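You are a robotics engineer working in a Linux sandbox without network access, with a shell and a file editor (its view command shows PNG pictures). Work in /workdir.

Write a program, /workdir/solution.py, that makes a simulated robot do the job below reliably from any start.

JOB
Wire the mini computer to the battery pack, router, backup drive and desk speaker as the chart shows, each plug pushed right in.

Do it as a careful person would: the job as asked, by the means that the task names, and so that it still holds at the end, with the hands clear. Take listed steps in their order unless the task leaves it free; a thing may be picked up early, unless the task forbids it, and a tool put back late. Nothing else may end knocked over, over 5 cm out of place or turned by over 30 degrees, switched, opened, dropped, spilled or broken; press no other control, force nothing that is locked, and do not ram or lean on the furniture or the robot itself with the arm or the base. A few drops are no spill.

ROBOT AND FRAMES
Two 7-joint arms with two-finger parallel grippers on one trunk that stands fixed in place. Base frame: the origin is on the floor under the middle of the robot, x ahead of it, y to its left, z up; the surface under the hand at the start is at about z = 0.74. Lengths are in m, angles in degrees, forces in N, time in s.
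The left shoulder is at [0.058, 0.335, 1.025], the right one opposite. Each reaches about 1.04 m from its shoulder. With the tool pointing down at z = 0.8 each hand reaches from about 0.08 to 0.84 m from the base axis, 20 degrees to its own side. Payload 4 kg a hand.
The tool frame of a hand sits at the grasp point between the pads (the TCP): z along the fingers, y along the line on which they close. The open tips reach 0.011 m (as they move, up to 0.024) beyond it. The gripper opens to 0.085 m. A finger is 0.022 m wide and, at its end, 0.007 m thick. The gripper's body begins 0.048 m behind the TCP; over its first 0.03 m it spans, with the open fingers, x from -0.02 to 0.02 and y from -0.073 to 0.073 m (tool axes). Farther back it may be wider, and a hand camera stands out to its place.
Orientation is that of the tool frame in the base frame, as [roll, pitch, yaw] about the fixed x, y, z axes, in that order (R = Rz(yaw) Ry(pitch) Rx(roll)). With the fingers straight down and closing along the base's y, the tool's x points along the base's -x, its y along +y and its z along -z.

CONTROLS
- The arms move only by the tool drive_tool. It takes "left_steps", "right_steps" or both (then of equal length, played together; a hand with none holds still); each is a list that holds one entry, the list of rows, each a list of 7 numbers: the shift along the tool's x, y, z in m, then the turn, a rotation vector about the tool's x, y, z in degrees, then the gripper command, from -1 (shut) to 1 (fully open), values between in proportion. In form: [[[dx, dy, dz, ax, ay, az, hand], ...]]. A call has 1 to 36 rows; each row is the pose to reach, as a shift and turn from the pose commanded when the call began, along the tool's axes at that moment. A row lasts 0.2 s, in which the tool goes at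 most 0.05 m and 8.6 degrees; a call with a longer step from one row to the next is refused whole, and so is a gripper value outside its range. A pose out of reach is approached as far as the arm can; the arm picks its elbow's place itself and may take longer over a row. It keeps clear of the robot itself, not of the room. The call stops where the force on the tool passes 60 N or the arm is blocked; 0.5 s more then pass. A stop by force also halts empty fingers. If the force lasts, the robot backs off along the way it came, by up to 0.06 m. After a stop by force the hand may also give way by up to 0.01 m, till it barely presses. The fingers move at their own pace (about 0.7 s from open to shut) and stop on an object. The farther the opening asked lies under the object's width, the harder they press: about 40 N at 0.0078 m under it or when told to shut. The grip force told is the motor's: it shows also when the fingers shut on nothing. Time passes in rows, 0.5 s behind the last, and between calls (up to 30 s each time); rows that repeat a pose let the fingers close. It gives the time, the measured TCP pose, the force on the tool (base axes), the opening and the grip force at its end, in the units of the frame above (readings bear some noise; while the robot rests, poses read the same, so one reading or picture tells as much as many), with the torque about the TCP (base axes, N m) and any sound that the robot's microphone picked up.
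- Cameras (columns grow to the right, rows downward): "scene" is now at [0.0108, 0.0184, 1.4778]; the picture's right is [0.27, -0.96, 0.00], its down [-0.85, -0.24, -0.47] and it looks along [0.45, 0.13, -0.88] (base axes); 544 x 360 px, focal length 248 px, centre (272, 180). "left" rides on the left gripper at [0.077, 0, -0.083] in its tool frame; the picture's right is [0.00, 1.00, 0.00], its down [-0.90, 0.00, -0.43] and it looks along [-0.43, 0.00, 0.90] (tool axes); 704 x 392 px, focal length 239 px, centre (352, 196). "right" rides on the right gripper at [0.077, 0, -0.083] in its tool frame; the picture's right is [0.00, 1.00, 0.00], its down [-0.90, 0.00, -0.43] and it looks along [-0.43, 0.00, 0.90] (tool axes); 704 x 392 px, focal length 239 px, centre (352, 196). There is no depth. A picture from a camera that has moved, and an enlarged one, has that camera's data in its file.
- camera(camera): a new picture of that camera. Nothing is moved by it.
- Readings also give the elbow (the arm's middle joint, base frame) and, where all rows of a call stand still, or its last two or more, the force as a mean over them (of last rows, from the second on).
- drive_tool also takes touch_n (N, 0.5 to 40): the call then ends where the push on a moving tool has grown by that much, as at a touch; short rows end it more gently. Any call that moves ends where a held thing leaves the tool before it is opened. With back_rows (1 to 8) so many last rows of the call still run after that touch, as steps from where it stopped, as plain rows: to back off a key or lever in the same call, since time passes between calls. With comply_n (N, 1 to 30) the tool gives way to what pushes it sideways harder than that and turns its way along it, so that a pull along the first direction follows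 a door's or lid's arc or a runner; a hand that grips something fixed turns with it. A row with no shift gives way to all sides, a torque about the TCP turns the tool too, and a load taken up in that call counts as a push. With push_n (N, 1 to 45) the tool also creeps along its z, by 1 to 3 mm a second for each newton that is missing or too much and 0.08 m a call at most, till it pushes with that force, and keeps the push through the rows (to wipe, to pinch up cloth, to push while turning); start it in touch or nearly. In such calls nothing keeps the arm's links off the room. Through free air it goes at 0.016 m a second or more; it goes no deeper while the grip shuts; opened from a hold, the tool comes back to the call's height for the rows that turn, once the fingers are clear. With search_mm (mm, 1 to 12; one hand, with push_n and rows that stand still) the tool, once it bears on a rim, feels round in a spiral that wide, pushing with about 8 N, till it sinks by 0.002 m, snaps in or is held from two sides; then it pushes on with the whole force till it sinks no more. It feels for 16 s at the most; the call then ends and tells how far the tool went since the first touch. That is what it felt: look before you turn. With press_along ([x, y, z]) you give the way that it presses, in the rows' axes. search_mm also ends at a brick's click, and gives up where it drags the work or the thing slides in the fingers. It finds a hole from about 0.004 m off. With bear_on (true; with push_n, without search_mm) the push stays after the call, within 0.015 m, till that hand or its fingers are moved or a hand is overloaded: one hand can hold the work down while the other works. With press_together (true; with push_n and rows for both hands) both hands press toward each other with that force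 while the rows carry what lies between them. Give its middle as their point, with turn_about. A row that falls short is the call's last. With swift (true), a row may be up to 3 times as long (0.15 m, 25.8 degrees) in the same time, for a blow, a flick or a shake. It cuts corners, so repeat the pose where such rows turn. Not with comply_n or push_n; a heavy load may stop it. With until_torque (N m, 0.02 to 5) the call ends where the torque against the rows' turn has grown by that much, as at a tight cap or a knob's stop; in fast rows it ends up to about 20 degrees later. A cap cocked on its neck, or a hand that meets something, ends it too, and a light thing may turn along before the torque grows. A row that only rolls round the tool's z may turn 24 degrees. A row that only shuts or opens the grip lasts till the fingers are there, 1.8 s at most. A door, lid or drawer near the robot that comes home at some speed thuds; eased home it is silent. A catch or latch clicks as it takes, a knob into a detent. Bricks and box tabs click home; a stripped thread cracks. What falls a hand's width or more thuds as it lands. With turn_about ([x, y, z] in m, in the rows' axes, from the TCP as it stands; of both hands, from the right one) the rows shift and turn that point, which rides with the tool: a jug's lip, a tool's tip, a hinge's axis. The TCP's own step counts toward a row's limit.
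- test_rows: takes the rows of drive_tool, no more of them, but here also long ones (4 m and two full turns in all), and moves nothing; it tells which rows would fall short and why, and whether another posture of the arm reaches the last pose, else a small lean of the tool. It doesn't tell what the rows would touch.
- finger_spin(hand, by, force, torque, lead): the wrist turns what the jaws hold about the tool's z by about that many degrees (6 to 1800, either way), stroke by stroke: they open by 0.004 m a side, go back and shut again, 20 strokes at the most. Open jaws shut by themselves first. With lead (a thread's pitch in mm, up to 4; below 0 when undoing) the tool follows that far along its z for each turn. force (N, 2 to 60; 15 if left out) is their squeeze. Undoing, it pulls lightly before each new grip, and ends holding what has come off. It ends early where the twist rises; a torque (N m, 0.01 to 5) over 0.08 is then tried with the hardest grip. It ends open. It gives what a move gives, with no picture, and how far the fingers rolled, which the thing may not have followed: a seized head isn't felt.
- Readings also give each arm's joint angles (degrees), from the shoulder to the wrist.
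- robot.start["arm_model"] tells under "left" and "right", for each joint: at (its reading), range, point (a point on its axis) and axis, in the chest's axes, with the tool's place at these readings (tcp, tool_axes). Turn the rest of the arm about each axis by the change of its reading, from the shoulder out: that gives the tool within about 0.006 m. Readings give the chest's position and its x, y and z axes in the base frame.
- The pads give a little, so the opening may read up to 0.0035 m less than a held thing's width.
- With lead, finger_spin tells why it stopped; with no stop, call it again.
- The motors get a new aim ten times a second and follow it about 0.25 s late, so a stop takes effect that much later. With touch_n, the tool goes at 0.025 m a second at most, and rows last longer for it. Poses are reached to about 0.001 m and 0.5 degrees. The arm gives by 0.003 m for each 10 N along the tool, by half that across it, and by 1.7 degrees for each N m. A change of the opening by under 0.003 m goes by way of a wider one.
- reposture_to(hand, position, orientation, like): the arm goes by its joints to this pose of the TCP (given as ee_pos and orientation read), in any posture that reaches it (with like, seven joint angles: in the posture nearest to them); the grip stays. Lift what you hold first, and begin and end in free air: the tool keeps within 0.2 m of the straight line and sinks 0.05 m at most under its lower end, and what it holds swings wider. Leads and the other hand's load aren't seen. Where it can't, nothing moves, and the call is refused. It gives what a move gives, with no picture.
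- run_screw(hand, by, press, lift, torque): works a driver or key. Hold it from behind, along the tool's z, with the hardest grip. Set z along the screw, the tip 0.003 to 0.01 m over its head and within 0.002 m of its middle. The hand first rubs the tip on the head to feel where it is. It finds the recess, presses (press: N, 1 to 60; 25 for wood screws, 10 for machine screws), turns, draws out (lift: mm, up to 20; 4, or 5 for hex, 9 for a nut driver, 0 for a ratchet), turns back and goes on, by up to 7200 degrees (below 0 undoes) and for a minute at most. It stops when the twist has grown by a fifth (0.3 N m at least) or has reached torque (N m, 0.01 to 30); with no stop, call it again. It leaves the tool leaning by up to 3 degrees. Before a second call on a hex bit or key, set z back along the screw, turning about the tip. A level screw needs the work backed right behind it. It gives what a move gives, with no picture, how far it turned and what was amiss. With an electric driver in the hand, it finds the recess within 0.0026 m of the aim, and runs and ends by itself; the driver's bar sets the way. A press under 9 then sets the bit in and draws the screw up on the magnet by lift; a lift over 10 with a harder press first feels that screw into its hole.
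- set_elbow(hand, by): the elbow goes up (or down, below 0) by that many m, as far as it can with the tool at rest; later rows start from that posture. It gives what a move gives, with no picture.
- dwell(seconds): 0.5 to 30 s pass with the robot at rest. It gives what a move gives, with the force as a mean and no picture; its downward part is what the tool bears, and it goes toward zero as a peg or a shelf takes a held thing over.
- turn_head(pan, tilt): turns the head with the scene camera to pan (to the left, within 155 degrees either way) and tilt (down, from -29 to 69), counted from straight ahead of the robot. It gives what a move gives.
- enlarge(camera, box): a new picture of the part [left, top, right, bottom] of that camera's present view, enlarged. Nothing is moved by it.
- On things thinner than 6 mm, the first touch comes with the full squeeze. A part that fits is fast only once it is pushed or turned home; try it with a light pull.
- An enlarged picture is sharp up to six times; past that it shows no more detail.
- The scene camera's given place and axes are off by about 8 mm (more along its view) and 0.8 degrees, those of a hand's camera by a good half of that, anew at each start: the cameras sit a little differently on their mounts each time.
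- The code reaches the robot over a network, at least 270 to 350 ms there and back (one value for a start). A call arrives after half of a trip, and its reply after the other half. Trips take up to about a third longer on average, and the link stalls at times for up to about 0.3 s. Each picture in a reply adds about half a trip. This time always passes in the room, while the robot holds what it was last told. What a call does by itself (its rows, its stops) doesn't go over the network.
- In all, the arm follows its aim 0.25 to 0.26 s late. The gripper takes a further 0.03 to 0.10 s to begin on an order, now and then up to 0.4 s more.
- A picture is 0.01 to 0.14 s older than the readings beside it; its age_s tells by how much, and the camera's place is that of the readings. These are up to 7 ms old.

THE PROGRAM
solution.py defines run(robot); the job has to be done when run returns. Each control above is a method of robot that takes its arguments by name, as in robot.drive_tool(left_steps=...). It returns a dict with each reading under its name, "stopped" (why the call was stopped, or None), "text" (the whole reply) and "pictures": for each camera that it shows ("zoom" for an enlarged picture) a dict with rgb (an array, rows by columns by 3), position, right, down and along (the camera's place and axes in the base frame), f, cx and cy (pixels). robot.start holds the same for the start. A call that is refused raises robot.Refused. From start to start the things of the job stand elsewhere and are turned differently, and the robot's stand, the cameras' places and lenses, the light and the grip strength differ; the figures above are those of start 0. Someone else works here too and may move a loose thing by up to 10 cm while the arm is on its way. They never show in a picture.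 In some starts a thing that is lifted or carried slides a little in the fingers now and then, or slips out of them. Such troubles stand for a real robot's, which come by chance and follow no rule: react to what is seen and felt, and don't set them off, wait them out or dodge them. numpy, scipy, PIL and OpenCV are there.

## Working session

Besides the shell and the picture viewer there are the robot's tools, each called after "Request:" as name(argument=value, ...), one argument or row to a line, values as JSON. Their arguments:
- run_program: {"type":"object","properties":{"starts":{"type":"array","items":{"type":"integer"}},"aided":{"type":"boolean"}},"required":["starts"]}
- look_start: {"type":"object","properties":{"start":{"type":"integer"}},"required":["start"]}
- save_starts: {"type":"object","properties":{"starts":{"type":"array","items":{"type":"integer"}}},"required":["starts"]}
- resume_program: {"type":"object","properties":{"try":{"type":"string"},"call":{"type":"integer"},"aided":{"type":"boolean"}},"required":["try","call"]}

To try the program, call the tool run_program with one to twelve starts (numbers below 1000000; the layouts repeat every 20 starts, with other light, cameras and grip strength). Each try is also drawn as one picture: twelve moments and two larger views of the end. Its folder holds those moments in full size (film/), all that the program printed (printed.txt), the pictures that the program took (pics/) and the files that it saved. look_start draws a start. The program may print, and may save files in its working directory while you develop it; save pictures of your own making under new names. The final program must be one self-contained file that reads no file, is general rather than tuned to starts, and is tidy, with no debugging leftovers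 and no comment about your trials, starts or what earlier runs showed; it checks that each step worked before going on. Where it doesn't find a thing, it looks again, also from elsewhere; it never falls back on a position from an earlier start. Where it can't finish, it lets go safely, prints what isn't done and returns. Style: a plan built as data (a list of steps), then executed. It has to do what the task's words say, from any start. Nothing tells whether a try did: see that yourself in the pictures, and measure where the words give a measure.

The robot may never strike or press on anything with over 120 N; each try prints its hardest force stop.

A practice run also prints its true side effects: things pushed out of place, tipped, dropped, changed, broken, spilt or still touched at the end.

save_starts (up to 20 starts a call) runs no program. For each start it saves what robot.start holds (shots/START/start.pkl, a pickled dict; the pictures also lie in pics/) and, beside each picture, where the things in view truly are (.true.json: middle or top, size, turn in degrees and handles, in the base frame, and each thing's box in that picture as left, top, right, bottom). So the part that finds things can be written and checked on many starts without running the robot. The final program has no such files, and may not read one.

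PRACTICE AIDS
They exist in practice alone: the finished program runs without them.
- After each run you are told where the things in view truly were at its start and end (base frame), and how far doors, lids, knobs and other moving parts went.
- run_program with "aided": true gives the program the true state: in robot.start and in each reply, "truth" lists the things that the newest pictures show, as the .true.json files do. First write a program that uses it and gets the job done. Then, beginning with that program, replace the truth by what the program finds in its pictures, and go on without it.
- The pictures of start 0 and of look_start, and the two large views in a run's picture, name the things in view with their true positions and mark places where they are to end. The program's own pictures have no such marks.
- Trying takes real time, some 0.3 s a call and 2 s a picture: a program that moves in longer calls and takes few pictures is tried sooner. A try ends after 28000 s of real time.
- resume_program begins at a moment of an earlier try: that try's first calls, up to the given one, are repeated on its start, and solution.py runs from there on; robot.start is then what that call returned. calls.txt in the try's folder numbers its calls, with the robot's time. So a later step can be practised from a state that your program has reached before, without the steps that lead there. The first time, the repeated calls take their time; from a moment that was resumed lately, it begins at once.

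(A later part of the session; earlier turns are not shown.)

```bash
cd /workdir; ls; ls runs | tail -30; cat build.sh; wc -l src/*; cat src/a_head.py src/b_devices.py
```

```text
ba.py
build.sh
col.py
core.py
ex1.py
ex2.py
ex3.py
ex4.py
ex5.py
exlib.py
lib0.py
m1.py
mont.py
pics
rect.py
runs
shots
solution.py
src
start0
t_dev.py
t_dims.py
v
002_start0
003_start0
003_start1
003_start2
003_start3
003_start4
003_start5
004_start1
005_start5
006_start2
007_start1
007_start3
#!/bin/bash
cd /workdir; cat src/a_head.py src/b_devices.py src/c_plugs.py src/d_arm.py src/e_job.py > core.py; cat core.py src/z_dev.py > solution.py; python3 -c "import solution"
  239 src/a_head.py
  162 src/b_devices.py
  155 src/c_plugs.py
  163 src/d_arm.py
  263 src/e_job.py
   56 src/z_dev.py
 1038 total
"""Wire the mini computer to the battery pack, router, backup drive and desk speaker.

The hand cameras find the devices by their printed fronts and calibrate themselves on the
computer's row of sockets. Each plug is then found by colour and shape, gripped from above,
lined up with its socket, pushed in until it snaps, and checked in a picture.
Lengths are in m (those of prints and plugs are written in mm), angles in degrees, forces in N.
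"""
from dataclasses import dataclass, replace
from functools import cached_property, lru_cache
from itertools import product

import cv2
import numpy as np
from scipy import ndimage
from scipy.optimize import least_squares, minimize
from scipy.spatial.transform import Rotation

MM = 0.001
UP = np.array([0.0, 0.0, 1.0])
DESK_Z = 0.74
SOCKET_HEIGHT = 0.040
DEVICE_DEPTH = 0.12
COMPUTER = "mini computer"

# The wiring chart: each lead with the two sockets that it joins.
CHART = {
    "power": (("battery pack", "OUT"), (COMPUTER, "POWER")),
    "network": (("router", "LAN"), (COMPUTER, "NET")),
    "data": (("backup drive", "USB"), (COMPUTER, "USB")),
    "audio": (("desk speaker", "AUX"), (COMPUTER, "AUDIO")),
}


@dataclass(frozen=True)
class PlugShape:
    """A plug's measures in mm, and its log colour (red/green, blue/green) against the desk's."""
    width: float
    height: float
    body: float
    tip: float
    hole: tuple
    round: bool
    colour: tuple
    sleeve: float = 10.0


PLUGS = {
    "power": PlugShape(12, 12, 28, 10, (6.3, 6.3), True, (-0.25, 0.25)),
    "network": PlugShape(15, 13, 27, 14, (12.7, 8.7), False, (-0.67, 0.63)),
    "data": PlugShape(17, 10, 27, 10, (13.0, 5.4), False, (0.10, 0.26)),
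    "audio": PlugShape(11, 11, 29, 13, (4.3, 4.3), True, (-0.54, -0.08)),
}


@dataclass(frozen=True)
class Front:
    """A device's front in mm, u to the right of its middle and z over the desk; greys 0 to 1."""
    width: float
    height: float
    grey: float
    ink: float
    sockets: dict       # label: (u, lead, width of the label)
    brand: tuple        # text, width
    bars: tuple = ()    # u from, u to, z from, z to, grey
    discs: tuple = ()   # z, radius, grey


FRONTS = {
    COMPUTER: Front(220, 78, 0.62, 0.15,
                    {"POWER": (-80, "power", 32.6), "NET": (-40, "network", 20.6), "USB": (0, "data", 21),
                     "AUDIO": (40, "audio", 32.4), "MIC": (80, "audio", 18.4)}, ("Basulma", 36)),
    "battery pack": Front(100, 115, 0.33, 0.65, {"CHARGE": (-25, "power", 32.8), "OUT": (25, "power", 21.6)},
                          ("Voltwren", 35),
                          bars=((-35, 35, 79, 102.5, 0.1),
                                *((u, u + 11.3, 84.5, 97, 0.5) for u in (-29, -13.4, 2.1, 17.7)))),
    "router": Front(110, 130, 0.7, 0.15, {"WAN": (-26, "network", 24), "LAN": (26, "network", 21.4)},
                    ("Ionbury", 24), bars=tuple((-38.5, 38.5, z - 1, z + 1, 0.38) for z in range(80, 117, 6))),
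    "backup drive": Front(65, 140, 0.17, 0.65, {"USB": (0, "data", 21.4)}, ("Skerrytek", 31),
                          bars=tuple((-22.6, 22.6, z - 1, z + 1, 0.09) for z in range(80, 129, 6))),
    "desk speaker": Front(100, 150, 0.6, 0.17, {"AUX": (0, "audio", 21.4)}, ("Sennoway", 34),
                          discs=((106.3, 35.2, 0.2), (106.3, 29, 0.29), (106.3, 10, 0.55))),
}


# ---------------------------------------------------------------- geometry

def ahead(yaw):
    """The level unit vector with this heading."""
    return np.array([np.cos(np.radians(yaw)), np.sin(np.radians(yaw)), 0.0])


def turn(axes, *angles):
    return Rotation.from_euler(axes, angles if len(angles) > 1 else angles[0], degrees=True).as_matrix()


def wrap(angle):
    return (angle + 180.0) % 360.0 - 180.0


def tool_axes(yaw, lean):
    """Fingers down and leaning toward the heading yaw, with the camera behind them."""
    return turn("yz", -lean, yaw) @ np.diag([-1.0, 1.0, -1.0])


@dataclass(frozen=True)
class Device:
    """A device's place: the middle of its front's foot, and the heading into its sockets."""
    name: str
    x: float
    y: float
    yaw: float

    def point(self, u, z=SOCKET_HEIGHT):
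        """Points of the front, u to the right and z up."""
        return (np.array([self.x, self.y, DESK_Z]) + np.multiply.outer(u, ahead(self.yaw - 90))
                + np.multiply.outer(z, UP))

    def socket(self, label):
        return self.point(FRONTS[self.name].sockets[label][0] * MM)

    def moved(self, right=0.0, back=0.0, turned=0.0):
        x, y, _ = self.point(right) + back * ahead(self.yaw)
        return Device(self.name, x, y, self.yaw + turned)

    def distance(self, points):
        """How far the points lie outside the device's box."""
        front = FRONTS[self.name]
        half = np.array([DEVICE_DEPTH, front.width * MM, front.height * MM]) / 2
        middle = self.point(0.0, half[2]) + half[0] * ahead(self.yaw)
        beyond = np.abs((points - middle) @ turn("z", self.yaw)) - half
        return np.linalg.norm(np.maximum(beyond, 0), axis=-1) + np.minimum(beyond.max(-1), 0)


class View:
    """A picture and its camera, corrected by the mount's error (shift and turn in camera axes)."""

    def __init__(self, picture, mount, fingers=()):
        self.picture, self.fingers = picture, fingers
        u, _, vt = np.linalg.svd(np.array([picture["right"], picture["down"], picture["along"]]).T)
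        self.axes = u @ vt @ Rotation.from_rotvec(mount[3:]).as_matrix()
        self.position = picture["position"] + u @ vt @ mount[:3]
        self.lens = np.array([[picture["f"], 0, picture["cx"] - 0.5],
                              [0, picture["f"], picture["cy"] - 0.5], [0, 0, 1]])
        self.rgb = picture["rgb"]

    @cached_property
    def grey(self):
        return self.rgb.astype(np.float32).mean(2)

    @cached_property
    def colours(self):
        """For each pixel the logs of red/green, of blue/green and of the brightness."""
        red, green, blue = np.log(cv2.GaussianBlur(self.rgb.astype(np.float32), (0, 0), 0.6) + 3).transpose(2, 0, 1)
        return np.dstack([red - green, blue - green, (red + green + blue) / 3])

    def covered(self, solids, margin=0.0):
        """The mask of the pixels that convex solids, each given by its corners, cover."""
        mask = np.zeros(self.rgb.shape[:2], np.uint8)
        for corners in solids:
            hull = cv2.convexHull(np.clip(self.project(corners), -2e4, 2e4).round().astype(np.int32))
            cv2.fillConvexPoly(mask, hull, 1)
            thickness = 2 * margin / max(self.pixel_size(corners.mean(0)), 2e-5)
            cv2.polylines(mask, [hull], True, 1, int(thickness) + 1)
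        return mask > 0

    def project(self, points):
        rays = (points - self.position) @ self.axes @ self.lens.T
        return rays[..., :2] / np.maximum(rays[..., 2:], 1e-3)

    def on_level(self, pixel, z):
        """Where the ray of a pixel meets the level z."""
        ray = self.axes @ np.linalg.solve(self.lens, [*pixel, 1.0])
        return self.position + ray * (z - self.position[2]) / ray[2]

    def pixel_size(self, point):
        return (point - self.position) @ self.axes[:, 2] / self.lens[0, 0]

    def shows(self, points, margin=2):
        pixels = self.project(points)
        return ((pixels > margin) & (pixels < np.array(self.rgb.shape[1::-1]) - 1 - margin)).all(-1)

    def flatten(self, image, corner, column, row, shape, outside=None):
        """Resample the image on a plane in the room, given by its first pixel and its two steps."""
        mapping = self.lens @ self.axes.T @ np.array([column, row, corner - self.position]).T
        border = {"borderMode": cv2.BORDER_REPLICATE} if outside is None else {"borderValue": outside}
        return cv2.warpPerspective(image, mapping, (int(shape[1]), int(shape[0])),
                                   flags=cv2.INTER_LINEAR | cv2.WARP_INVERSE_MAP, **border)


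@dataclass(frozen=True, eq=False)
class Plug:
    """A plug's place: the middle of its body's front end, and its axes (x toward the tip, z up)."""
    lead: str
    nose: np.ndarray
    axes: np.ndarray

    @property
    def shape(self):
        return PLUGS[self.lead]

    @property
    def yaw(self):
        return float(np.degrees(np.arctan2(self.axes[1, 0], self.axes[0, 0])))

    @property
    def pitch(self):
        return float(np.degrees(np.arcsin(self.axes[2, 0])))

    @property
    def middle(self):
        return self.along(-self.shape.body / 2)

    @property
    def tip(self):
        return self.along(self.shape.tip)

    def along(self, millimetres):
        return self.nose + np.multiply.outer(millimetres, MM * self.axes[:, 0])

    def placed(self, points):
        return self.nose + points @ self.axes.T

    def carried(self, position, axes):
        """This plug, given in a frame, as seen from outside that frame."""
        return Plug(self.lead, position + axes @ self.nose, axes @ self.axes)

    def seen_from(self, position, axes):
        return Plug(self.lead, axes.T @ (self.nose - position), axes.T @ self.axes)


def lying_plug(lead, middle, yaw):
    shape = PLUGS[lead]
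    middle = np.array([middle[0], middle[1], DESK_Z + shape.height * MM / 2])
    return Plug(lead, middle + shape.body * MM / 2 * ahead(yaw), turn("z", yaw))


def seated_plug(device, label):
    return Plug(FRONTS[device.name].sockets[label][1], device.socket(label), turn("z", device.yaw))


# ---------------------------------------------------------------- seeing the devices

DRAWN_PER_MM = 10


def draw_text(canvas, columns, rows, text, ink):
    sheet = np.zeros((160, 110 * len(text)), np.uint8)
    cv2.putText(sheet, text, (20, 110), cv2.FONT_HERSHEY_SIMPLEX, 3, 255, 11 if text.isupper() else 7)
    x, y, w, h = cv2.boundingRect(sheet[:116])
    patch = canvas[rows, columns]
    cover = cv2.resize(sheet[y:y + h, x:x + w], patch.shape[::-1], interpolation=cv2.INTER_AREA) / 255
    patch += (ink - patch) * cover


@lru_cache
def drawn_front(name):
    """A grey drawing of what is printed on a device's front."""
    front = FRONTS[name]
    canvas = np.full((round(front.height * DRAWN_PER_MM), round(front.width * DRAWN_PER_MM)), front.grey, np.float32)
    us = (np.arange(canvas.shape[1]) + 0.5) / DRAWN_PER_MM - front.width / 2
    zs = front.height - (np.arange(canvas.shape[0]) + 0.5) / DRAWN_PER_MM

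    def span(values, middle, size):
        inside = np.flatnonzero(np.abs(values - middle) < size / 2)
        return slice(inside[0], inside[-1] + 1)

    def disc(u, z, radius, grey):
        canvas[np.hypot(us - u, (zs - z)[:, None]) < radius] = grey

    for u0, u1, z0, z1, grey in front.bars:
        canvas[span(zs, (z0 + z1) / 2, z1 - z0), span(us, (u0 + u1) / 2, u1 - u0)] = grey
    for z, radius, grey in front.discs:
        disc(0, z, radius, grey)
    text, width = front.brand
    draw_text(canvas, span(us, 0, width), span(zs, 13.7, 6), text, (2 * front.ink + front.grey) / 3)
    for label, (u, lead, width) in front.sockets.items():
        draw_text(canvas, span(us, u, width), span(zs, 60, min(7.5, 1.1 * width / len(label))), label, front.ink)
        wide, high = PLUGS[lead].hole
        for rim, grey in ((1.6, 0.48), (0.0, 0.07)):
            if PLUGS[lead].round:
                disc(u, SOCKET_HEIGHT / MM, (wide + rim) / 2, grey)
            else:
                canvas[span(zs, SOCKET_HEIGHT / MM, high + rim), span(us, u, wide + rim)] = grey
    return canvas


def contrast(grey, blur, surround):
    """Local contrast, free of the light's level and of soft shadows."""
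    mean = cv2.GaussianBlur(grey, (0, 0), surround)
    return np.tanh(2.5 * (cv2.GaussianBlur(grey, (0, 0), blur) - mean) / (mean + 8))


class Pattern:
    """A part of a drawn front (u from, u to, z from, z to, in mm) to be matched at one scale."""

    def __init__(self, name, step, part=None, surround=4.0):
        front = FRONTS[name]
        left, right, low, high = part or (6 - front.width / 2, front.width / 2 - 6, 8, front.height - 7)
        self.step, self.left, self.high, self.surround = step, left + step / 2, high - step / 2, surround
        self.shape = round((high - low) / step), round((right - left) / step)
        self.margin = int(2 * surround)
        scale = step * DRAWN_PER_MM
        x0 = (self.left + front.width / 2) * DRAWN_PER_MM - 0.5 - self.margin * scale
        y0 = (front.height - self.high) * DRAWN_PER_MM - 0.5 - self.margin * scale
        drawing = cv2.warpAffine(cv2.GaussianBlur(255 * drawn_front(name), (0, 0), scale / 2),
                                 np.array([[scale, 0, x0], [0, scale, y0]]),
                                 (self.shape[1] + 2 * self.margin, self.shape[0] + 2 * self.margin),
                                 flags=cv2.INTER_LINEAR | cv2.WARP_INVERSE_MAP, borderMode=cv2.BORDER_REPLICATE)
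        self.image = self.inner(contrast(drawing, 0.8, surround))

    def inner(self, image):
        return image[self.margin:-self.margin, self.margin:-self.margin]

    def scores(self, view, device, sideways=0, upward=0):
        """The match for each shift in the front's plane, up to so many steps either way."""
        more_u, more_z = self.margin + sideways, self.margin + upward
        corner = device.point((self.left - more_u * self.step) * MM, (self.high + more_z * self.step) * MM)
        flat = view.flatten(view.grey, corner, self.step * MM * ahead(device.yaw - 90), -self.step * MM * UP,
                            (self.shape[0] + 2 * more_z, self.shape[1] + 2 * more_u))
        seen = self.inner(contrast(flat, 0.7, self.surround))
        products = cv2.matchTemplate(seen, self.image, cv2.TM_CCORR)
        power = cv2.matchTemplate(seen ** 2, np.ones_like(self.image), cv2.TM_CCORR)
        own = float((self.image ** 2).sum())
        return products / np.sqrt(own * (power + 0.05 * own))


@lru_cache
def front_pattern(name, step, top=None):
    front = FRONTS[name]
    high = min(top or front.height, front.height - 7)
    return Pattern(name, step, (6 - front.width / 2, front.width / 2 - 6, 8, high))


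def search_device(view, guess, sideways, depth, turns, step=2.0, top=None):
    """The best match of a front within these distances and turns of a guess, and its score."""
    pattern = front_pattern(guess.name, step, top)
    reach = int(sideways / MM / step)
    best = (-1.0, guess)
    for turned in turns:
        for back in np.arange(-depth, depth + MM, 1.5 * step * MM):
            trial = guess.moved(turned=turned).moved(back=back)
            scores = pattern.scores(view, trial, reach)[0]
            if scores.max() > best[0]:
                best = (float(scores.max()), trial.moved(right=(scores.argmax() - reach) * step * MM))
    return best


def refine_device(view, device, step, top=None):
    """Move and turn a device that is nearly right until its front matches best."""
    pattern = front_pattern(device.name, step, top)

    def placed(change):
        return device.moved(change[0] * MM, change[1] * MM, change[2])

    best = minimize(lambda change: -pattern.scores(view, placed(change))[0, 0], np.zeros(3), method="Nelder-Mead",
                    options={"initial_simplex": np.vstack([np.zeros(3), np.diag([step, step, 2 * step])]),
                             "xatol": 0.03, "fatol": 1e-4})
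    return -best.fun, placed(best.x)


@lru_cache
def socket_pattern(name, label):
    u, lead, _ = FRONTS[name].sockets[label]
    wide, high = np.array(PLUGS[lead].hole) / 2 + 1.8
    z = SOCKET_HEIGHT / MM
    return Pattern(name, 0.2, (u - wide, u + wide, z - high, z + high), surround=6.0)


def find_socket(view, device, label, within=0.004):
    """The pixel of a socket's middle, or None where it doesn't show near its expected place."""
    pattern = socket_pattern(device.name, label)
    reach = int(within / MM / pattern.step)
    scores = pattern.scores(view, device, reach, reach)
    row, column = np.unravel_index(scores.argmax(), scores.shape)
    if scores[row, column] < 0.6 or not (0 < row < 2 * reach and 0 < column < 2 * reach):
        return None

    def peak(before, at, after):
        return (before - after) / (2 * (before - 2 * at + after))

    right = column - reach + peak(*scores[row, column - 1:column + 2])
    down = row - reach + peak(*scores[row - 1:row + 2, column])
    place = device.socket(label) + pattern.step * MM * (right * ahead(device.yaw - 90) - down * UP)
    return view.project(place) if view.shows(place, 10) else None


def solve_mount(sightings, computer):
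    """The camera's mount error and the computer's place, from sightings (picture, label, pixel)."""
    def placed(x):
        return replace(computer, x=x[6], y=x[7], yaw=x[8])

    def misses(x):
        device, views = placed(x), {}
        pixels = [views.setdefault(id(picture), View(picture, x[:6])).project(device.socket(label)) - pixel
                  for picture, label, pixel in sightings]
        return np.concatenate([*pixels, x[:3] / 0.05, x[3:6] / 0.05])

    fit = least_squares(misses, [0] * 6 + [computer.x, computer.y, computer.yaw], loss="soft_l1", f_scale=0.3,
                        x_scale=[MM] * 8 + [0.1])
    return fit.x[:6], placed(fit.x), float(np.median(np.abs(fit.fun[:-6])))
```

```bash
cd /workdir; cat src/c_plugs.py src/d_arm.py
```

```text
# ---------------------------------------------------------------- seeing the plugs

@lru_cache
def plug_solids(lead):
    """The corners of a plug's body, of its sleeve and of the first bit of its cable, in its own frame."""
    shape = PLUGS[lead]
    angles = np.radians(np.arange(7.5, 360, 15))
    circle = np.stack([np.cos(angles), np.sin(angles)], 1)

    def ring(x, radius, straight=(0.0, 0.0)):
        return np.column_stack([np.full(len(circle), x), radius * circle + np.sign(circle) * straight]) * MM

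    corner = shape.width / 2 if shape.round else 1.5
    straight = (shape.width / 2 - corner, shape.height / 2 - corner)
    rear, end = -shape.body, -shape.body - shape.sleeve
    body = [ring(x, corner - inset, straight) for x, inset in ((0, 0.8), (-0.8, 0), (rear + 1, 0), (rear, 1))]
    return (np.vstack(body), np.vstack([ring(rear, 3.9), ring(end, 2.7)]),
            np.vstack([ring(end + 1, 2.8), ring(end - 10, 4.0)]))


def likeness(colours, lead, desk):
    """How much each colour is that of this lead rather than the desk's or another lead's, 0 to 1."""
    colours = colours - desk
    own = np.array(PLUGS[lead].colour)
    result = np.ones(colours.shape[:-1])
    for other in [(0.0, 0.0)] + [shape.colour for name, shape in PLUGS.items() if name != lead]:
        way = own - other
        share = (colours[..., :2] - other) @ way / (way @ way)
        result = np.minimum(result, 2 * share - 0.5)
    if lead == "power":
        result = np.minimum(result, (0.05 - colours[..., 2]) / 0.25)
    return np.clip(result, 0, 1).astype(np.float32)


def outline(view, plug):
    """Points on the outline of a plug's coloured parts, in its own frame, and their outward normals."""
    solids = plug_solids(plug.lead)
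    pixels = [view.project(plug.placed(corners)).astype(np.float32) for corners in solids]
    orders = [cv2.convexHull(p, returnPoints=False)[:, 0] for p in pixels]
    spacing = 0.8 * MM / view.pixel_size(plug.middle)
    points, normals = [], []
    for k in (0, 1):
        loop = np.append(orders[k], orders[k][0])
        edges = np.diff(pixels[k][loop], axis=0)
        run = np.append(0, np.cumsum(np.linalg.norm(edges, axis=1)))
        for at in np.arange(spacing / 2, run[-1], spacing):
            i = np.searchsorted(run, at) - 1
            share = (at - run[i]) / (run[i + 1] - run[i])
            pixel = tuple(map(float, pixels[k][loop[i]] + share * edges[i]))
            if all(cv2.pointPolygonTest(pixels[j][orders[j]], pixel, True) < -spacing for j in range(3) if j != k):
                normal = np.array([edges[i, 1], -edges[i, 0]]) / (run[i + 1] - run[i])
                points.append((1 - share) * solids[k][loop[i]] + share * solids[k][loop[i + 1]])
                normals.append(normal * np.sign(normal @ (pixel - pixels[k].mean(0))))
    return np.array(points), np.array(normals)


def find_edges(image, pixels, normals, reach, depth):
    """Along each normal, how far off the image falls from 1 to 0 (all in pixels), and where it does."""
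    step = min(0.5, depth / 2)
    side = max(2, round(depth / step))
    offsets = step * np.arange(-round(reach / step) - side, round(reach / step) + side + 1)
    at = (pixels[:, None] + offsets[:, None] * normals[:, None]).astype(np.float32)
    profiles = cv2.remap(image, at[..., 0], at[..., 1], cv2.INTER_LINEAR, borderValue=np.nan)
    sums = np.pad(np.cumsum(np.nan_to_num(profiles, nan=0.5), 1), ((0, 0), (1, 0)))
    inside, outside = sums[:, side:-side] - sums[:, :-2 * side], sums[:, 2 * side:] - sums[:, side:-side]
    places = offsets[side:len(offsets) - side + 1] - step / 2
    falls = (inside - outside) / side
    best = (falls - 0.15 * np.abs(places) / reach).argmax(1)
    rows = np.arange(len(best))
    return places[best] + step * (inside + outside - side)[rows, best], falls[rows, best] > 0.45


def fit_plug(view, image, plug, slack, reaches=(4.0, 2.0, 1.0)):
    """Fit a plug's outline to a likeness image; also gives the share of the outline that was found.

    slack tells how far it is likely to be off along its x, y, z (mm) and about them (degrees).
    """
    slack = np.array(slack, float)
    free = slack > 0
    size = view.pixel_size(plug.middle) / MM

    def changed(x):
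        change = np.zeros(6)
        change[free] = x
        axes = plug.axes @ Rotation.from_rotvec(change[3:], degrees=True).as_matrix()
        return Plug(plug.lead, plug.middle + plug.axes @ change[:3] * MM + plug.shape.body * MM / 2 * axes[:, 0], axes)

    x, share = np.zeros(free.sum()), 0.0
    for reach in reaches:
        points, normals = outline(view, changed(x))
        pixels = view.project(changed(x).placed(points))
        offsets, found = find_edges(image, pixels, normals, max(reach / size, 2), max(1.0 / size, 1.5))
        if found.sum() < 10:
            return plug, 0.0
        edges = (pixels + offsets[:, None] * normals)[found]

        def misses(trial):
            gaps = (view.project(changed(trial).placed(points[found])) - edges) * normals[found]
            return np.append(size * gaps.sum(1), 0.5 * trial / slack[free])

        fit = least_squares(misses, x, loss="soft_l1", f_scale=max(0.15, 0.4 * size))
        x = fit.x
        share = np.sum(np.abs(fit.fun[:found.sum()]) < 0.5 + 0.7 * size) / len(points)
    return changed(x), float(share)


class DeskMap:
    """A picture as seen from straight above, at the height of a lying plug; rows run along y."""

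    def __init__(self, view, low, high, step):
        self.view, self.step = view, step
        self.corner = np.array([low[0], low[1], DESK_Z + 5 * MM])
        self.shape = round((high[1] - low[1]) / step), round((high[0] - low[0]) / step)

    def flatten(self, image):
        return self.view.flatten(image.astype(np.float32), self.corner, [self.step, 0, 0], [0, self.step, 0],
                                 self.shape, outside=0)

    def point(self, row, column):
        return self.corner + self.step * np.array([column, row, 0])


def plug_kernel(lead, yaw, step):
    """Weights that favour a plug's body and cable with nothing of their colour beside or before them."""
    shape = PLUGS[lead]
    grid = np.arange(-round(42 * MM / step), round(42 * MM / step) + 1) * step / MM
    c, s, _ = ahead(yaw)
    x, y = c * grid + s * grid[:, None], np.abs(c * grid[:, None] - s * grid)
    half, wide = shape.body / 2, shape.width / 2
    zones = (((np.abs(x) < half - 1) & (y < wide - 0.5), 1.0),
             ((x < -half) & (x > -half - 22) & (y < 2.2), 0.4),
             ((np.abs(x) < half) & (y > wide + 5) & (y < wide + 10), -0.5),
             ((x > half + 6) & (x < half + 18) & (y < wide + 3), -0.5),
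             ((x < -half - 8) & (x > -half - 24) & (y > 6) & (y < 12), -0.5))
    return sum(zone * weight / zone.sum() for zone, weight in zones).astype(np.float32) / 1.4


def spot_plugs(view, image, lead, low, high):
    """The plugs of a lead that lie within a rectangle of the desk, each with a score, best first."""
    desk = DeskMap(view, low, high, 1.5 * MM)
    flat = desk.flatten(image)
    yaws = np.arange(-180, 180, 15)
    responses = np.array([cv2.filter2D(flat, -1, plug_kernel(lead, yaw, desk.step), borderType=cv2.BORDER_CONSTANT)
                          for yaw in yaws])
    best = responses.max(0)
    peaks = np.argwhere((best == ndimage.maximum_filter(best, 15)) & (best > 0.4))
    found = []
    for row, column in sorted(peaks, key=lambda peak: -best[tuple(peak)])[:6]:
        guess = lying_plug(lead, desk.point(row, column), yaws[responses[:, row, column].argmax()])
        plug, share = fit_plug(view, image, guess, (5, 5, 0, 0, 0, 15))
        if all(np.linalg.norm(plug.middle - other.middle) > 0.01 for _, other in found):
            found.append(((share + best[row, column]) / 2, plug))
    return sorted(found, key=lambda entry: -entry[0])


# ---------------------------------------------------------------- the arms

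FULL_OPENING = 0.085
FINGER_WIDTH = 0.022
FINGER_THICKNESS = 0.0075
MOST_ROWS = 36


class Trouble(Exception):
    """A step went wrong; its caller may try it again."""


def finger_reach(opening):
    """How far the finger tips lie beyond the TCP."""
    return np.sqrt(0.0571 ** 2 - (opening / 2 - 0.0049) ** 2) - 0.0328


def hand_boxes(opening):
    """Boxes (low corner, high corner) in the tool frame that enclose a hand; the fingers come first."""
    tip, inner = finger_reach(opening), opening / 2
    one_side = [((-0.011, inner, tip - 0.038), (0.011, inner + FINGER_THICKNESS, tip)),
                ((-0.010, inner, tip - 0.038), (0.010, inner + 0.015, tip - 0.007)),
                ((-0.014, inner, tip - 0.060), (0.014, inner + 0.030, tip - 0.032)),
                ((-0.020, inner / 2, tip - 0.075), (0.020, min(inner + 0.055, 0.073), tip - 0.052))]
    mirrored = [((low[0], -high[1], low[2]), (high[0], -low[1], high[2])) for low, high in one_side]
    return np.array(one_side + mirrored + [((-0.020, -0.070, -0.090), (0.020, 0.070, -0.048)),
                                           ((-0.040, -0.045, -0.140), (0.040, 0.045, -0.080)),
                                           ((-0.047, -0.047, -0.300), (0.085, 0.047, -0.140)),
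                                           ((0.040, -0.025, -0.115), (0.100, 0.025, -0.062))])


def box_corners(box):
    return np.array(list(product(*box.T)))


@lru_cache
def hand_points(opening):
    """Points on the surface of a hand, in the tool frame."""
    clouds = []
    for low, high in hand_boxes(opening):
        grid = np.array(list(product(*(np.linspace(a, b, int((b - a) / 0.014) + 2) for a, b in zip(low, high)))))
        clouds.append(grid[(np.isclose(grid, low) | np.isclose(grid, high)).any(1)])
    return np.vstack(clouds)


@dataclass(frozen=True, eq=False)
class Pose:
    position: np.ndarray
    axes: np.ndarray

    def shifted(self, shift):
        return Pose(self.position + shift, self.axes)

    def raised_to(self, z):
        return self.shifted(max(0.0, z - self.position[2]) * UP)

    def placed(self, points):
        return self.position + points @ self.axes.T

    def row_to(self, other):
        """The shift and turn from this pose to another, along this one's axes."""
        turned = Rotation.from_matrix(self.axes.T @ other.axes).as_rotvec(degrees=True)
        return np.append(self.axes.T @ (other.position - self.position), turned)

    def toward(self, other, share):
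        row = share * self.row_to(other)
        return Pose(self.placed(row[:3]), self.axes @ Rotation.from_rotvec(row[3:], degrees=True).as_matrix())


def between(poses, step, degrees):
    """Poses along the straight lines through these, no farther apart than step and degrees."""
    for start, end in zip(poses, poses[1:]):
        row = start.row_to(end)
        count = int(np.ceil(max(np.linalg.norm(row[:3]) / step, np.linalg.norm(row[3:]) / degrees) - 0.01))
        yield from (start.toward(end, (k + 1) / count) for k in range(count))


class Arm:
    """One arm with its gripper and camera. Both arms share the newest readings."""

    def __init__(self, robot, side, readings):
        self.robot, self.side, self.readings = robot, side, readings
        self.sign = 1 if side == "left" else -1
        self.opening = FULL_OPENING
        self.mount = np.zeros(6)
        self.heard = ""
        self.first_pose, self.first_picture = self.pose, robot.start["pictures"][side]

    @property
    def pose(self):
        return Pose(np.array(self.readings[f"{self.side}_ee_pos"]), turn("xyz", *self.readings[f"{self.side}_orientation"]))

    @property
    def force(self):
        return np.array(self.readings.get(f"{self.side}_mean force", self.readings[f"{self.side}_force"]))

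    @property
    def width(self):
        return self.readings[f"{self.side}_gripper_width"]

    def steps(self, rows):
        command = 2 * self.opening / FULL_OPENING - 1
        return {f"{self.side}_steps": [[[*map(float, row), float(command)] for row in rows]]}

    def drive(self, rows, **options):
        """Play rows; gives why they were stopped, if they were."""
        reply = self.robot.drive_tool(**self.steps(rows), **options)
        self.readings.clear()
        self.readings.update(reply)
        self.heard += " ".join(line for line in reply["text"].splitlines() if line.startswith("heard"))
        return reply["stopped"]

    def reaches(self, poses):
        rows = [self.pose.row_to(pose) for pose in poses]
        return "every row is in reach" in self.robot.test_rows(**self.steps(rows))["text"]

    def follow(self, poses, step=0.04, degrees=7.5, rest=1):
        """Go through these poses in free air."""
        path = list(between([self.pose, *poses], step, degrees)) or [poses[-1]]
        path += [path[-1]] * rest
        for first in range(0, len(path), MOST_ROWS):
            stopped = self.drive([self.pose.row_to(pose) for pose in path[first:first + MOST_ROWS]])
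            if stopped:
                raise Trouble(f"the {self.side} arm was stopped: {stopped}")
        miss = self.pose.row_to(poses[-1])
        if np.linalg.norm(miss[:3]) > 0.012 or np.linalg.norm(miss[3:]) > 5:
            raise Trouble(f"the {self.side} arm fell short of its aim")

    def settle(self, pose, along=None, within=0.4 * MM, tries=3):
        """Work off the last small error; one along the given direction doesn't count."""
        for _ in range(tries):
            miss = pose.position - self.pose.position
            if along is not None:
                miss -= along * (miss @ along)
            if np.linalg.norm(miss) < within:
                break
            self.drive([self.pose.row_to(pose)] * 2)

    def nudge(self, shift, rows=1, rest=2, **options):
        """Shift the commanded pose, whatever the arm has given under load."""
        row = np.append(self.pose.axes.T @ shift, np.zeros(3))
        return self.drive([row * min(1.0, (k + 1) / rows) for k in range(rows + rest)], **options)

    def grip(self, opening):
        self.opening = opening
        self.drive([np.zeros(6)] * 2)

    def view_of(self, picture):
        fingers = [self.pose.placed(box_corners(box)) for box in hand_boxes(self.width)[:8]]
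        return View(picture, self.mount, fingers)

    def look(self, at=None, zoom=1.0):
        """A new picture, enlarged round a point if one is given."""
        if at is None:
            return self.view_of(self.robot.camera(camera=self.side)["pictures"][self.side])
        first = self.first_pose
        pixel = View(self.first_picture, self.mount).project(first.placed((at - self.pose.position) @ self.pose.axes))
        size = np.array(self.first_picture["rgb"].shape[1::-1])
        corner = np.clip(pixel - size / zoom / 2, 0, size - size / zoom)
        box = [float(value) for value in (*corner, *(corner + size / zoom))]
        return self.view_of(self.robot.enlarge(camera=self.side, box=box)["pictures"]["zoom"])
```

```bash
cd /workdir; cat src/e_job.py src/z_dev.py
```

```text
# ---------------------------------------------------------------- the job

LEAN = 16.0             # the fingers lean toward the tip, so that the hand stays off the device
HOLD_BACK = 16.0        # mm from the front of a plug's body to the middle of the fingers
CARRY_HEIGHT = 0.068    # a carried plug passes over the leads that are already in
STAND_OFF = 0.020       # from the tip to the socket, for the last look


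def note(*words):
    pass


def grasp_pose(plug, lean=LEAN):
    """Where the hand takes a lying plug, with the lower corners of its finger tips on the desk."""
    axes = tool_axes(plug.yaw, lean)
    tips = plug.along(-HOLD_BACK)
    tips[2] = DESK_Z + FINGER_WIDTH / 2 * abs(np.sin(np.radians(lean)))
    return Pose(tips - finger_reach(plug.shape.width * MM) * axes[:, 2], axes)


def pose_for(held, plug):
    """The hand's pose that puts a plug held in it at the place of another."""
    axes = plug.axes @ held.axes.T
    return Pose(plug.nose - axes @ held.nose, axes)


class Job:
    def __init__(self, robot):
        self.robot = robot
        readings = dict(robot.start)
        self.arms = {side: Arm(robot, side, readings) for side in ("left", "right")}
        self.devices = {}
        self.desk_colour = {}
        self.seated = set()

    # ---- getting about

    def clearance(self, poses, opening):
        points = np.vstack([pose.placed(hand_points(round(opening, 3))) for pose in poses])
        points = points[points[:, 2] < DESK_Z + 0.2]
        return min([device.distance(points).min(initial=1.0) for device in self.devices.values()], default=1.0)

    def route(self, start, goal, opening, lowest=DESK_Z + 0.085):
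        """A way that goes up, over and down, as low as keeps clear of the devices."""
        wanted = min(0.012, self.clearance([start, goal], opening) - MM)
        for z in np.arange(lowest, DESK_Z + 0.25, 0.04):
            for back in (0.0, 0.05):
                way = [start, *(pose.raised_to(z).shifted([-back, 0, 0]) for pose in (start, goal)), goal]
                if self.clearance(list(between(way, 0.015, 8)) or [goal], opening) >= wanted:
                    return way[1:]
        raise Trouble("there is no clear way for the hand")

    def rest_pose(self, arm):
        middle = self.devices[COMPUTER].y if self.devices else 0.0
        return Pose(np.array([0.40, middle / 2 + arm.sign * 0.47, 1.05]), tool_axes(0, 0))

    def park(self, arm):
        rest = self.rest_pose(arm)
        if np.linalg.norm(arm.pose.position - rest.position) > 0.03:
            arm.follow(self.route(arm.pose, rest, arm.opening, DESK_Z + 0.2), rest=0)

    def go(self, arm, goal, opening=None):
        """Take an empty hand somewhere, with the other one out of its way."""
        self.park(self.other(arm))
        way = self.route(arm.pose, goal, max(arm.opening, opening or 0))
        arm.opening = opening or arm.opening
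        arm.follow(way)

    def other(self, arm):
        return self.arms["right" if arm.side == "left" else "left"]

    def nearer_arm(self, point):
        return self.arms["left" if point[1] > 0.5 * self.devices[COMPUTER].y - 0.01 else "right"]

    # ---- finding the devices

    def survey(self):
        views = []
        for arm in self.arms.values():
            arm.follow([Pose(np.array([0.38, arm.sign * 0.19 - 0.03, 1.0]), tool_axes(0, 35))])
            views.append(arm.look())
        score, computer = max((search_device(view, Device(COMPUTER, 0.6, 0.0, 0.0), 0.3, 0.15, (-6, -3, 0, 3, 6))
                               for view in views), key=lambda found: found[0])
        note("survey", COMPUTER, score, computer)
        self.devices[COMPUTER] = computer
        for name in FRONTS:
            if name != COMPUTER:
                score, device = max((search_device(view, Device(name, computer.x, computer.y, 0.0), 0.55, 0.05, range(-20, 21, 5))
                                     for view in views), key=lambda found: found[0])
                note("survey", name, score, device)
                self.devices[name] = device

    def calibrate(self, side):
        arm, sightings = self.arms[side], []
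        computer = self.devices[COMPUTER]
        for turned, lean, back, up in ((0, 0, 0.06, 0.17), (-30 * arm.sign, 10, 0.10, 0.11),
                                       (0, 28, 0.075, 0.085), (20 * arm.sign, 10, 0.10, 0.11)):
            yaw = computer.yaw + turned
            self.go(arm, Pose(computer.point(0.0) - back * ahead(yaw) + up * UP, tool_axes(yaw, lean)), FULL_OPENING)
            view = arm.look(computer.point(0.0), 1.5)
            _, seen = search_device(view, computer, 0.03, 0.025, [0], 1.5)
            score, seen = refine_device(view, seen, 1.0)
            for label in FRONTS[COMPUTER].sockets:
                pixel = find_socket(view, seen, label)
                if pixel is not None:
                    sightings.append((view.picture, label, pixel))
        arm.mount, self.devices[COMPUTER], miss = solve_mount(sightings, computer)
        note("calibrated", side, len(sightings), miss, arm.mount * 1e3, self.devices[COMPUTER])

    def locate(self, arm, name):
        """Look closely at a device's front and note its place."""
        device = self.devices[name]
        self.go(arm, Pose(device.point(0.0) - 0.07 * ahead(device.yaw) + 0.095 * UP, tool_axes(device.yaw, 22)), FULL_OPENING)
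        view = arm.look(device.point(0.0, 0.045), 2.0 if name == COMPUTER else 2.8)
        _, device = search_device(view, device, 0.03, 0.021, (-6, -3, 0, 3, 6), 1.5, 95)
        for step in (1.0, 0.5):
            score, device = refine_device(view, device, step, 95)
        note("located", name, score, device)
        self.devices[name] = device
        return view

    def aim_at_socket(self, view, name, label, within=0.004):
        """Set a device's place by where a picture shows its socket."""
        device = self.devices[name]
        pixel = find_socket(view, device, label, within)
        if pixel is None:
            return False
        shift = view.on_level(pixel, DESK_Z + SOCKET_HEIGHT) - device.socket(label)
        note("socket shift", shift * 1e3)
        self.devices[name] = replace(device, x=device.x + shift[0], y=device.y + shift[1])
        return True

    # ---- finding the plugs

    def lead_image(self, arm, view, lead):
        """Where a picture shows the colour of a lead, leaving out fingers, devices and plugs that are in."""
        solids = list(view.fingers)
        for name, device in self.devices.items():
            front = FRONTS[name]
            corners = device.point(np.array([-0.5, 0.5, -0.5, 0.5]) * front.width * MM, np.array([0, 0, 1, 1]) * front.height * MM)
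            solids.append(np.vstack([corners, corners + DEVICE_DEPTH * ahead(device.yaw)]))
        for name, label in self.seated:
            plug = seated_plug(self.devices[name], label)
            solids.append(plug.placed(plug_solids(plug.lead)[0]))
        return likeness(view.colours, lead, self.desk_colour[arm.side]) * ~view.covered(solids, 2 * MM)

    def find_loose(self, arm, lead, y):
        computer = self.devices[COMPUTER]
        self.go(arm, Pose(np.array([computer.x - 0.09, y, 0.99]), tool_axes(0, 0)))
        view = arm.look()
        low, high = np.array([computer.x - 0.3, y - 0.32]), np.array([computer.x + 0.03, y + 0.32])
        patch = DeskMap(view, (computer.x - 0.2, computer.y - 0.35), (computer.x - 0.03, computer.y + 0.35), 3 * MM)
        colours = patch.flatten(view.colours).reshape(-1, 3)
        self.desk_colour[arm.side] = np.median(colours[colours[:, 2] > 1], 0)
        found = spot_plugs(view, self.lead_image(arm, view, lead), lead, low, high)
        note("loose", lead, [(round(s, 2), (p.middle[:2] * 1e3).round(), round(p.yaw)) for s, p in found])
        return [plug for score, plug in found if score > 0.6]

    # ---- handling a plug

    def pick(self, arm, plug):
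        opening = plug.shape.width * MM + 0.012
        self.go(arm, grasp_pose(plug).shifted(0.05 * UP), opening)
        view = arm.look(plug.middle, 3.0)
        found = spot_plugs(view, self.lead_image(arm, view, plug.lead), plug.lead, plug.middle - 0.05, plug.middle + 0.05)
        if not found or found[0][0] < 0.6:
            raise Trouble("the plug is no longer where it was seen")
        plug = found[0][1]
        note("close", found[0][0], plug=plug)
        grasp = grasp_pose(plug)
        arm.follow([grasp.shifted(0.03 * UP), grasp.shifted(0.016 * UP)], step=0.015)
        arm.settle(grasp.shifted(0.016 * UP), UP, 0.7 * MM)
        arm.nudge(-0.02 * UP, rows=10, rest=0, touch_n=3)
        note("touch", (arm.pose.position - grasp.position) * 1e3, arm.force)
        arm.grip(0.0)
        note("gripped", arm.width, arm.force)
        if abs(arm.width - plug.shape.width * MM) > 1.5 * MM:
            raise Trouble("the grip is not on the plug alone")
        pose = arm.pose
        middle = plug.middle - pose.axes[:, 1] * ((plug.middle - pose.position) @ pose.axes[:, 1])
        yaw = np.degrees(np.arctan2(-pose.axes[0, 1], pose.axes[1, 1]))
        return lying_plug(plug.lead, middle, -np.degrees(np.arctan2(pose.axes[0, 1], pose.axes[1, 1]))).seen_from(pose.position, pose.axes)

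    def insert(self, arm, held, name, label):
        def see(tag):
            plug = held.carried(arm.pose.position, arm.pose.axes)
            view = arm.look(plug.along(-5), 4.5)
            note(tag, arm.width, plug=plug)
            return view

        def goal(gap):
            seat = seated_plug(self.devices[name], label)
            return pose_for(held, seat).shifted(-(gap + held.shape.tip * MM) * seat.axes[:, 0])

        see("grasped")
        lifted = arm.pose.shifted((CARRY_HEIGHT - 0.006) * UP)
        over = goal(0.05).shifted((CARRY_HEIGHT - SOCKET_HEIGHT) * UP)
        arm.follow([lifted, *self.route(lifted, over, 0.02, lifted.position[2])], step=0.02, degrees=6)
        see("carried")
        arm.follow([goal(STAND_OFF + 0.008), goal(STAND_OFF)], step=0.012)
        view = see("before")
        if arm.width < 0.005:
            raise Trouble("the plug slipped out")
        if not self.aim_at_socket(view, name, label):
            note("socket not seen")
        way = ahead(self.devices[name].yaw)
        arm.follow([goal(0.007)], step=0.007)
        arm.follow([goal(0.0025)], step=0.005)
        arm.settle(goal(0.0025), way)
        arm.heard, frame, zero = "", turn("z", self.devices[name].yaw), arm.force
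        for _ in range(14):
            offset = (arm.pose.position - goal(0).position) @ frame
            force = (arm.force - zero) @ frame
            note("  push", offset * 1e3, force, arm.heard)
            if "snap" in arm.heard or force[0] < -28 or offset[0] > 0.04:
                break
            side = np.clip(force * 0.15 * MM, -MM, MM) * [0, 1, 1] if np.linalg.norm(force) > 2 else np.zeros(3)
            arm.nudge(frame @ (side + [0.0035, 0, 0]), rows=2)
        see("in")
        snapped = "snap" in arm.heard
        arm.nudge(arm.force * 0.4 * MM)
        arm.grip(held.shape.width * MM + 0.012)
        arm.follow([arm.pose.shifted(-0.05 * arm.pose.axes[:, 2])], step=0.015, rest=0)
        return snapped

    def wire(self, lead):
        for attempt in range(4):
            ends = [end for end in CHART[lead] if end not in self.seated]
            if not ends:
                return
            sockets = sorted(ends, key=lambda end: self.devices[end[0]].socket(end[1])[1])
            y = np.mean([self.devices[name].socket(label)[1] for name, label in CHART[lead]])
            arm = self.nearer_arm([0, y])
            try:
                plugs = sorted(self.find_loose(arm, lead, y)[:len(ends)], key=lambda plug: plug.middle[1])
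                if not plugs:
                    raise Trouble("no plug seen")
                plug, (name, label) = min(zip(plugs, sockets), key=lambda pair: np.linalg.norm(pair[0].tip - self.devices[pair[1][0]].socket(pair[1][1])))
                self.aim_at_socket(self.locate(arm, name), name, label)
                held = self.pick(arm, plug)
                if self.insert(arm, held, name, label):
                    self.seated.add((name, label))
                self.locate(arm, name)
                note("RESULT", name, label, (name, label) in self.seated, plug=seated_plug(self.devices[name], label))
            except Trouble as trouble:
                print("TROUBLE", trouble)
                arm.grip(0.03)
                arm.follow([arm.pose.shifted(0.06 * UP)])

    def finish(self):
        for arm in self.arms.values():
            self.park(arm)
        print("seated", len(self.seated))


PLAN = [("survey",), ("calibrate", "right"), ("calibrate", "left"), *(("wire", lead) for lead in CHART), ("finish",)]


def run(robot):
    job = Job(robot)
    for step, *arguments in PLAN:
        getattr(job, step)(*arguments)

# ---- development logging (not part of the final program)
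import pickle, traceback
np.set_printoptions(precision=1, suppress=True, linewidth=220)
LOG = {"pics": [], "truth": [], "clock": 0, "lines": []}
class Spy:
    def __init__(self, robot):
        self._r = robot; self.start = robot.start; self.Refused = robot.Refused; self.n = 0
    def __getattr__(self, name):
        def call(**kw):
            r = getattr(self._r, name)(**kw); self.n += 1; LOG["n"] = self.n
            LOG["clock"] = r.get("clock", LOG["clock"])
            if r.get("truth"): LOG["truth"] = r["truth"]
            extra = [l for l in r["text"].split("\n") if l.startswith("heard") and "snap" not in l or ("stopped" in l and "as much as was asked" not in l)]
            if extra: note("!!", *extra)
            return r
        return call
_view_of = Arm.view_of
def view_of(self, picture):
    v = _view_of(self, picture)
    LOG["pics"].append(dict(side=self.side, pic=picture, mount=self.mount.copy(), pos=self.pose.position, axes=self.pose.axes, width=self.width,
                            truth=LOG["truth"], notes=[], devices={k: (d.x, d.y, d.yaw) for k, d in JOB[0].devices.items()}, seated=set(JOB[0].seated),
                            desk=JOB[0].desk_colour.get(self.side), plugs=[], call=LOG["n"], caller=traceback.extract_stack()[-3].name))
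    return v
Arm.view_of = view_of
def fmt(w):
    if isinstance(w, Device): return "(%.1f %.1f %.1f)" % (w.x * 1e3, w.y * 1e3, w.yaw)
    if isinstance(w, (float, np.floating)): return "%.3g" % w
    return str(w).replace("np.float64", "").replace("np.float32", "").replace("array", "")
def note(*words, plug=None):
    text = " ".join(fmt(w) for w in words)
    if plug is not None:
        T = [t for t in LOG["truth"] if t["name"] == plug.lead + " plug"]
        s = plug.shape; c = plug.along((s.tip - s.body - s.sleeve) / 2)
        text += " at %s yaw %.1f pitch %.1f" % (plug.middle * 1e3, plug.yaw, plug.pitch)
        if T:
            t = min(T, key=lambda t: np.linalg.norm(t["centre"] - c))
            text += " TRUE-est %s yaw %.1f tilt %d" % ((t["centre"] - c) @ plug.axes * 1e3, wrap(t["yaw"] + 90 - plug.yaw), t["tilt"])
        if LOG["pics"]: LOG["pics"][-1]["plugs"].append((plug.lead, plug.nose, plug.axes))
    if LOG["pics"]: LOG["pics"][-1]["notes"].append(text)
    LOG["lines"].append("[%d %.0fs p%d] %s" % (LOG.get("n", 0), LOG["clock"], len(LOG["pics"]) - 1, text))
JOB = []
_init = Job.__init__
def init(self, robot):
    JOB.append(self); _init(self, robot)
Job.__init__ = init
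_run = run
_print = print
def print(*words):
    note("PRINT", *words); _print(*words)
def run(robot):
    try:
        _run(Spy(robot))
    finally:
        open("log.txt", "w").write("\n".join(LOG["lines"]) + "\n")
        pickle.dump(LOG["pics"], open("data.pkl", "wb"))
```

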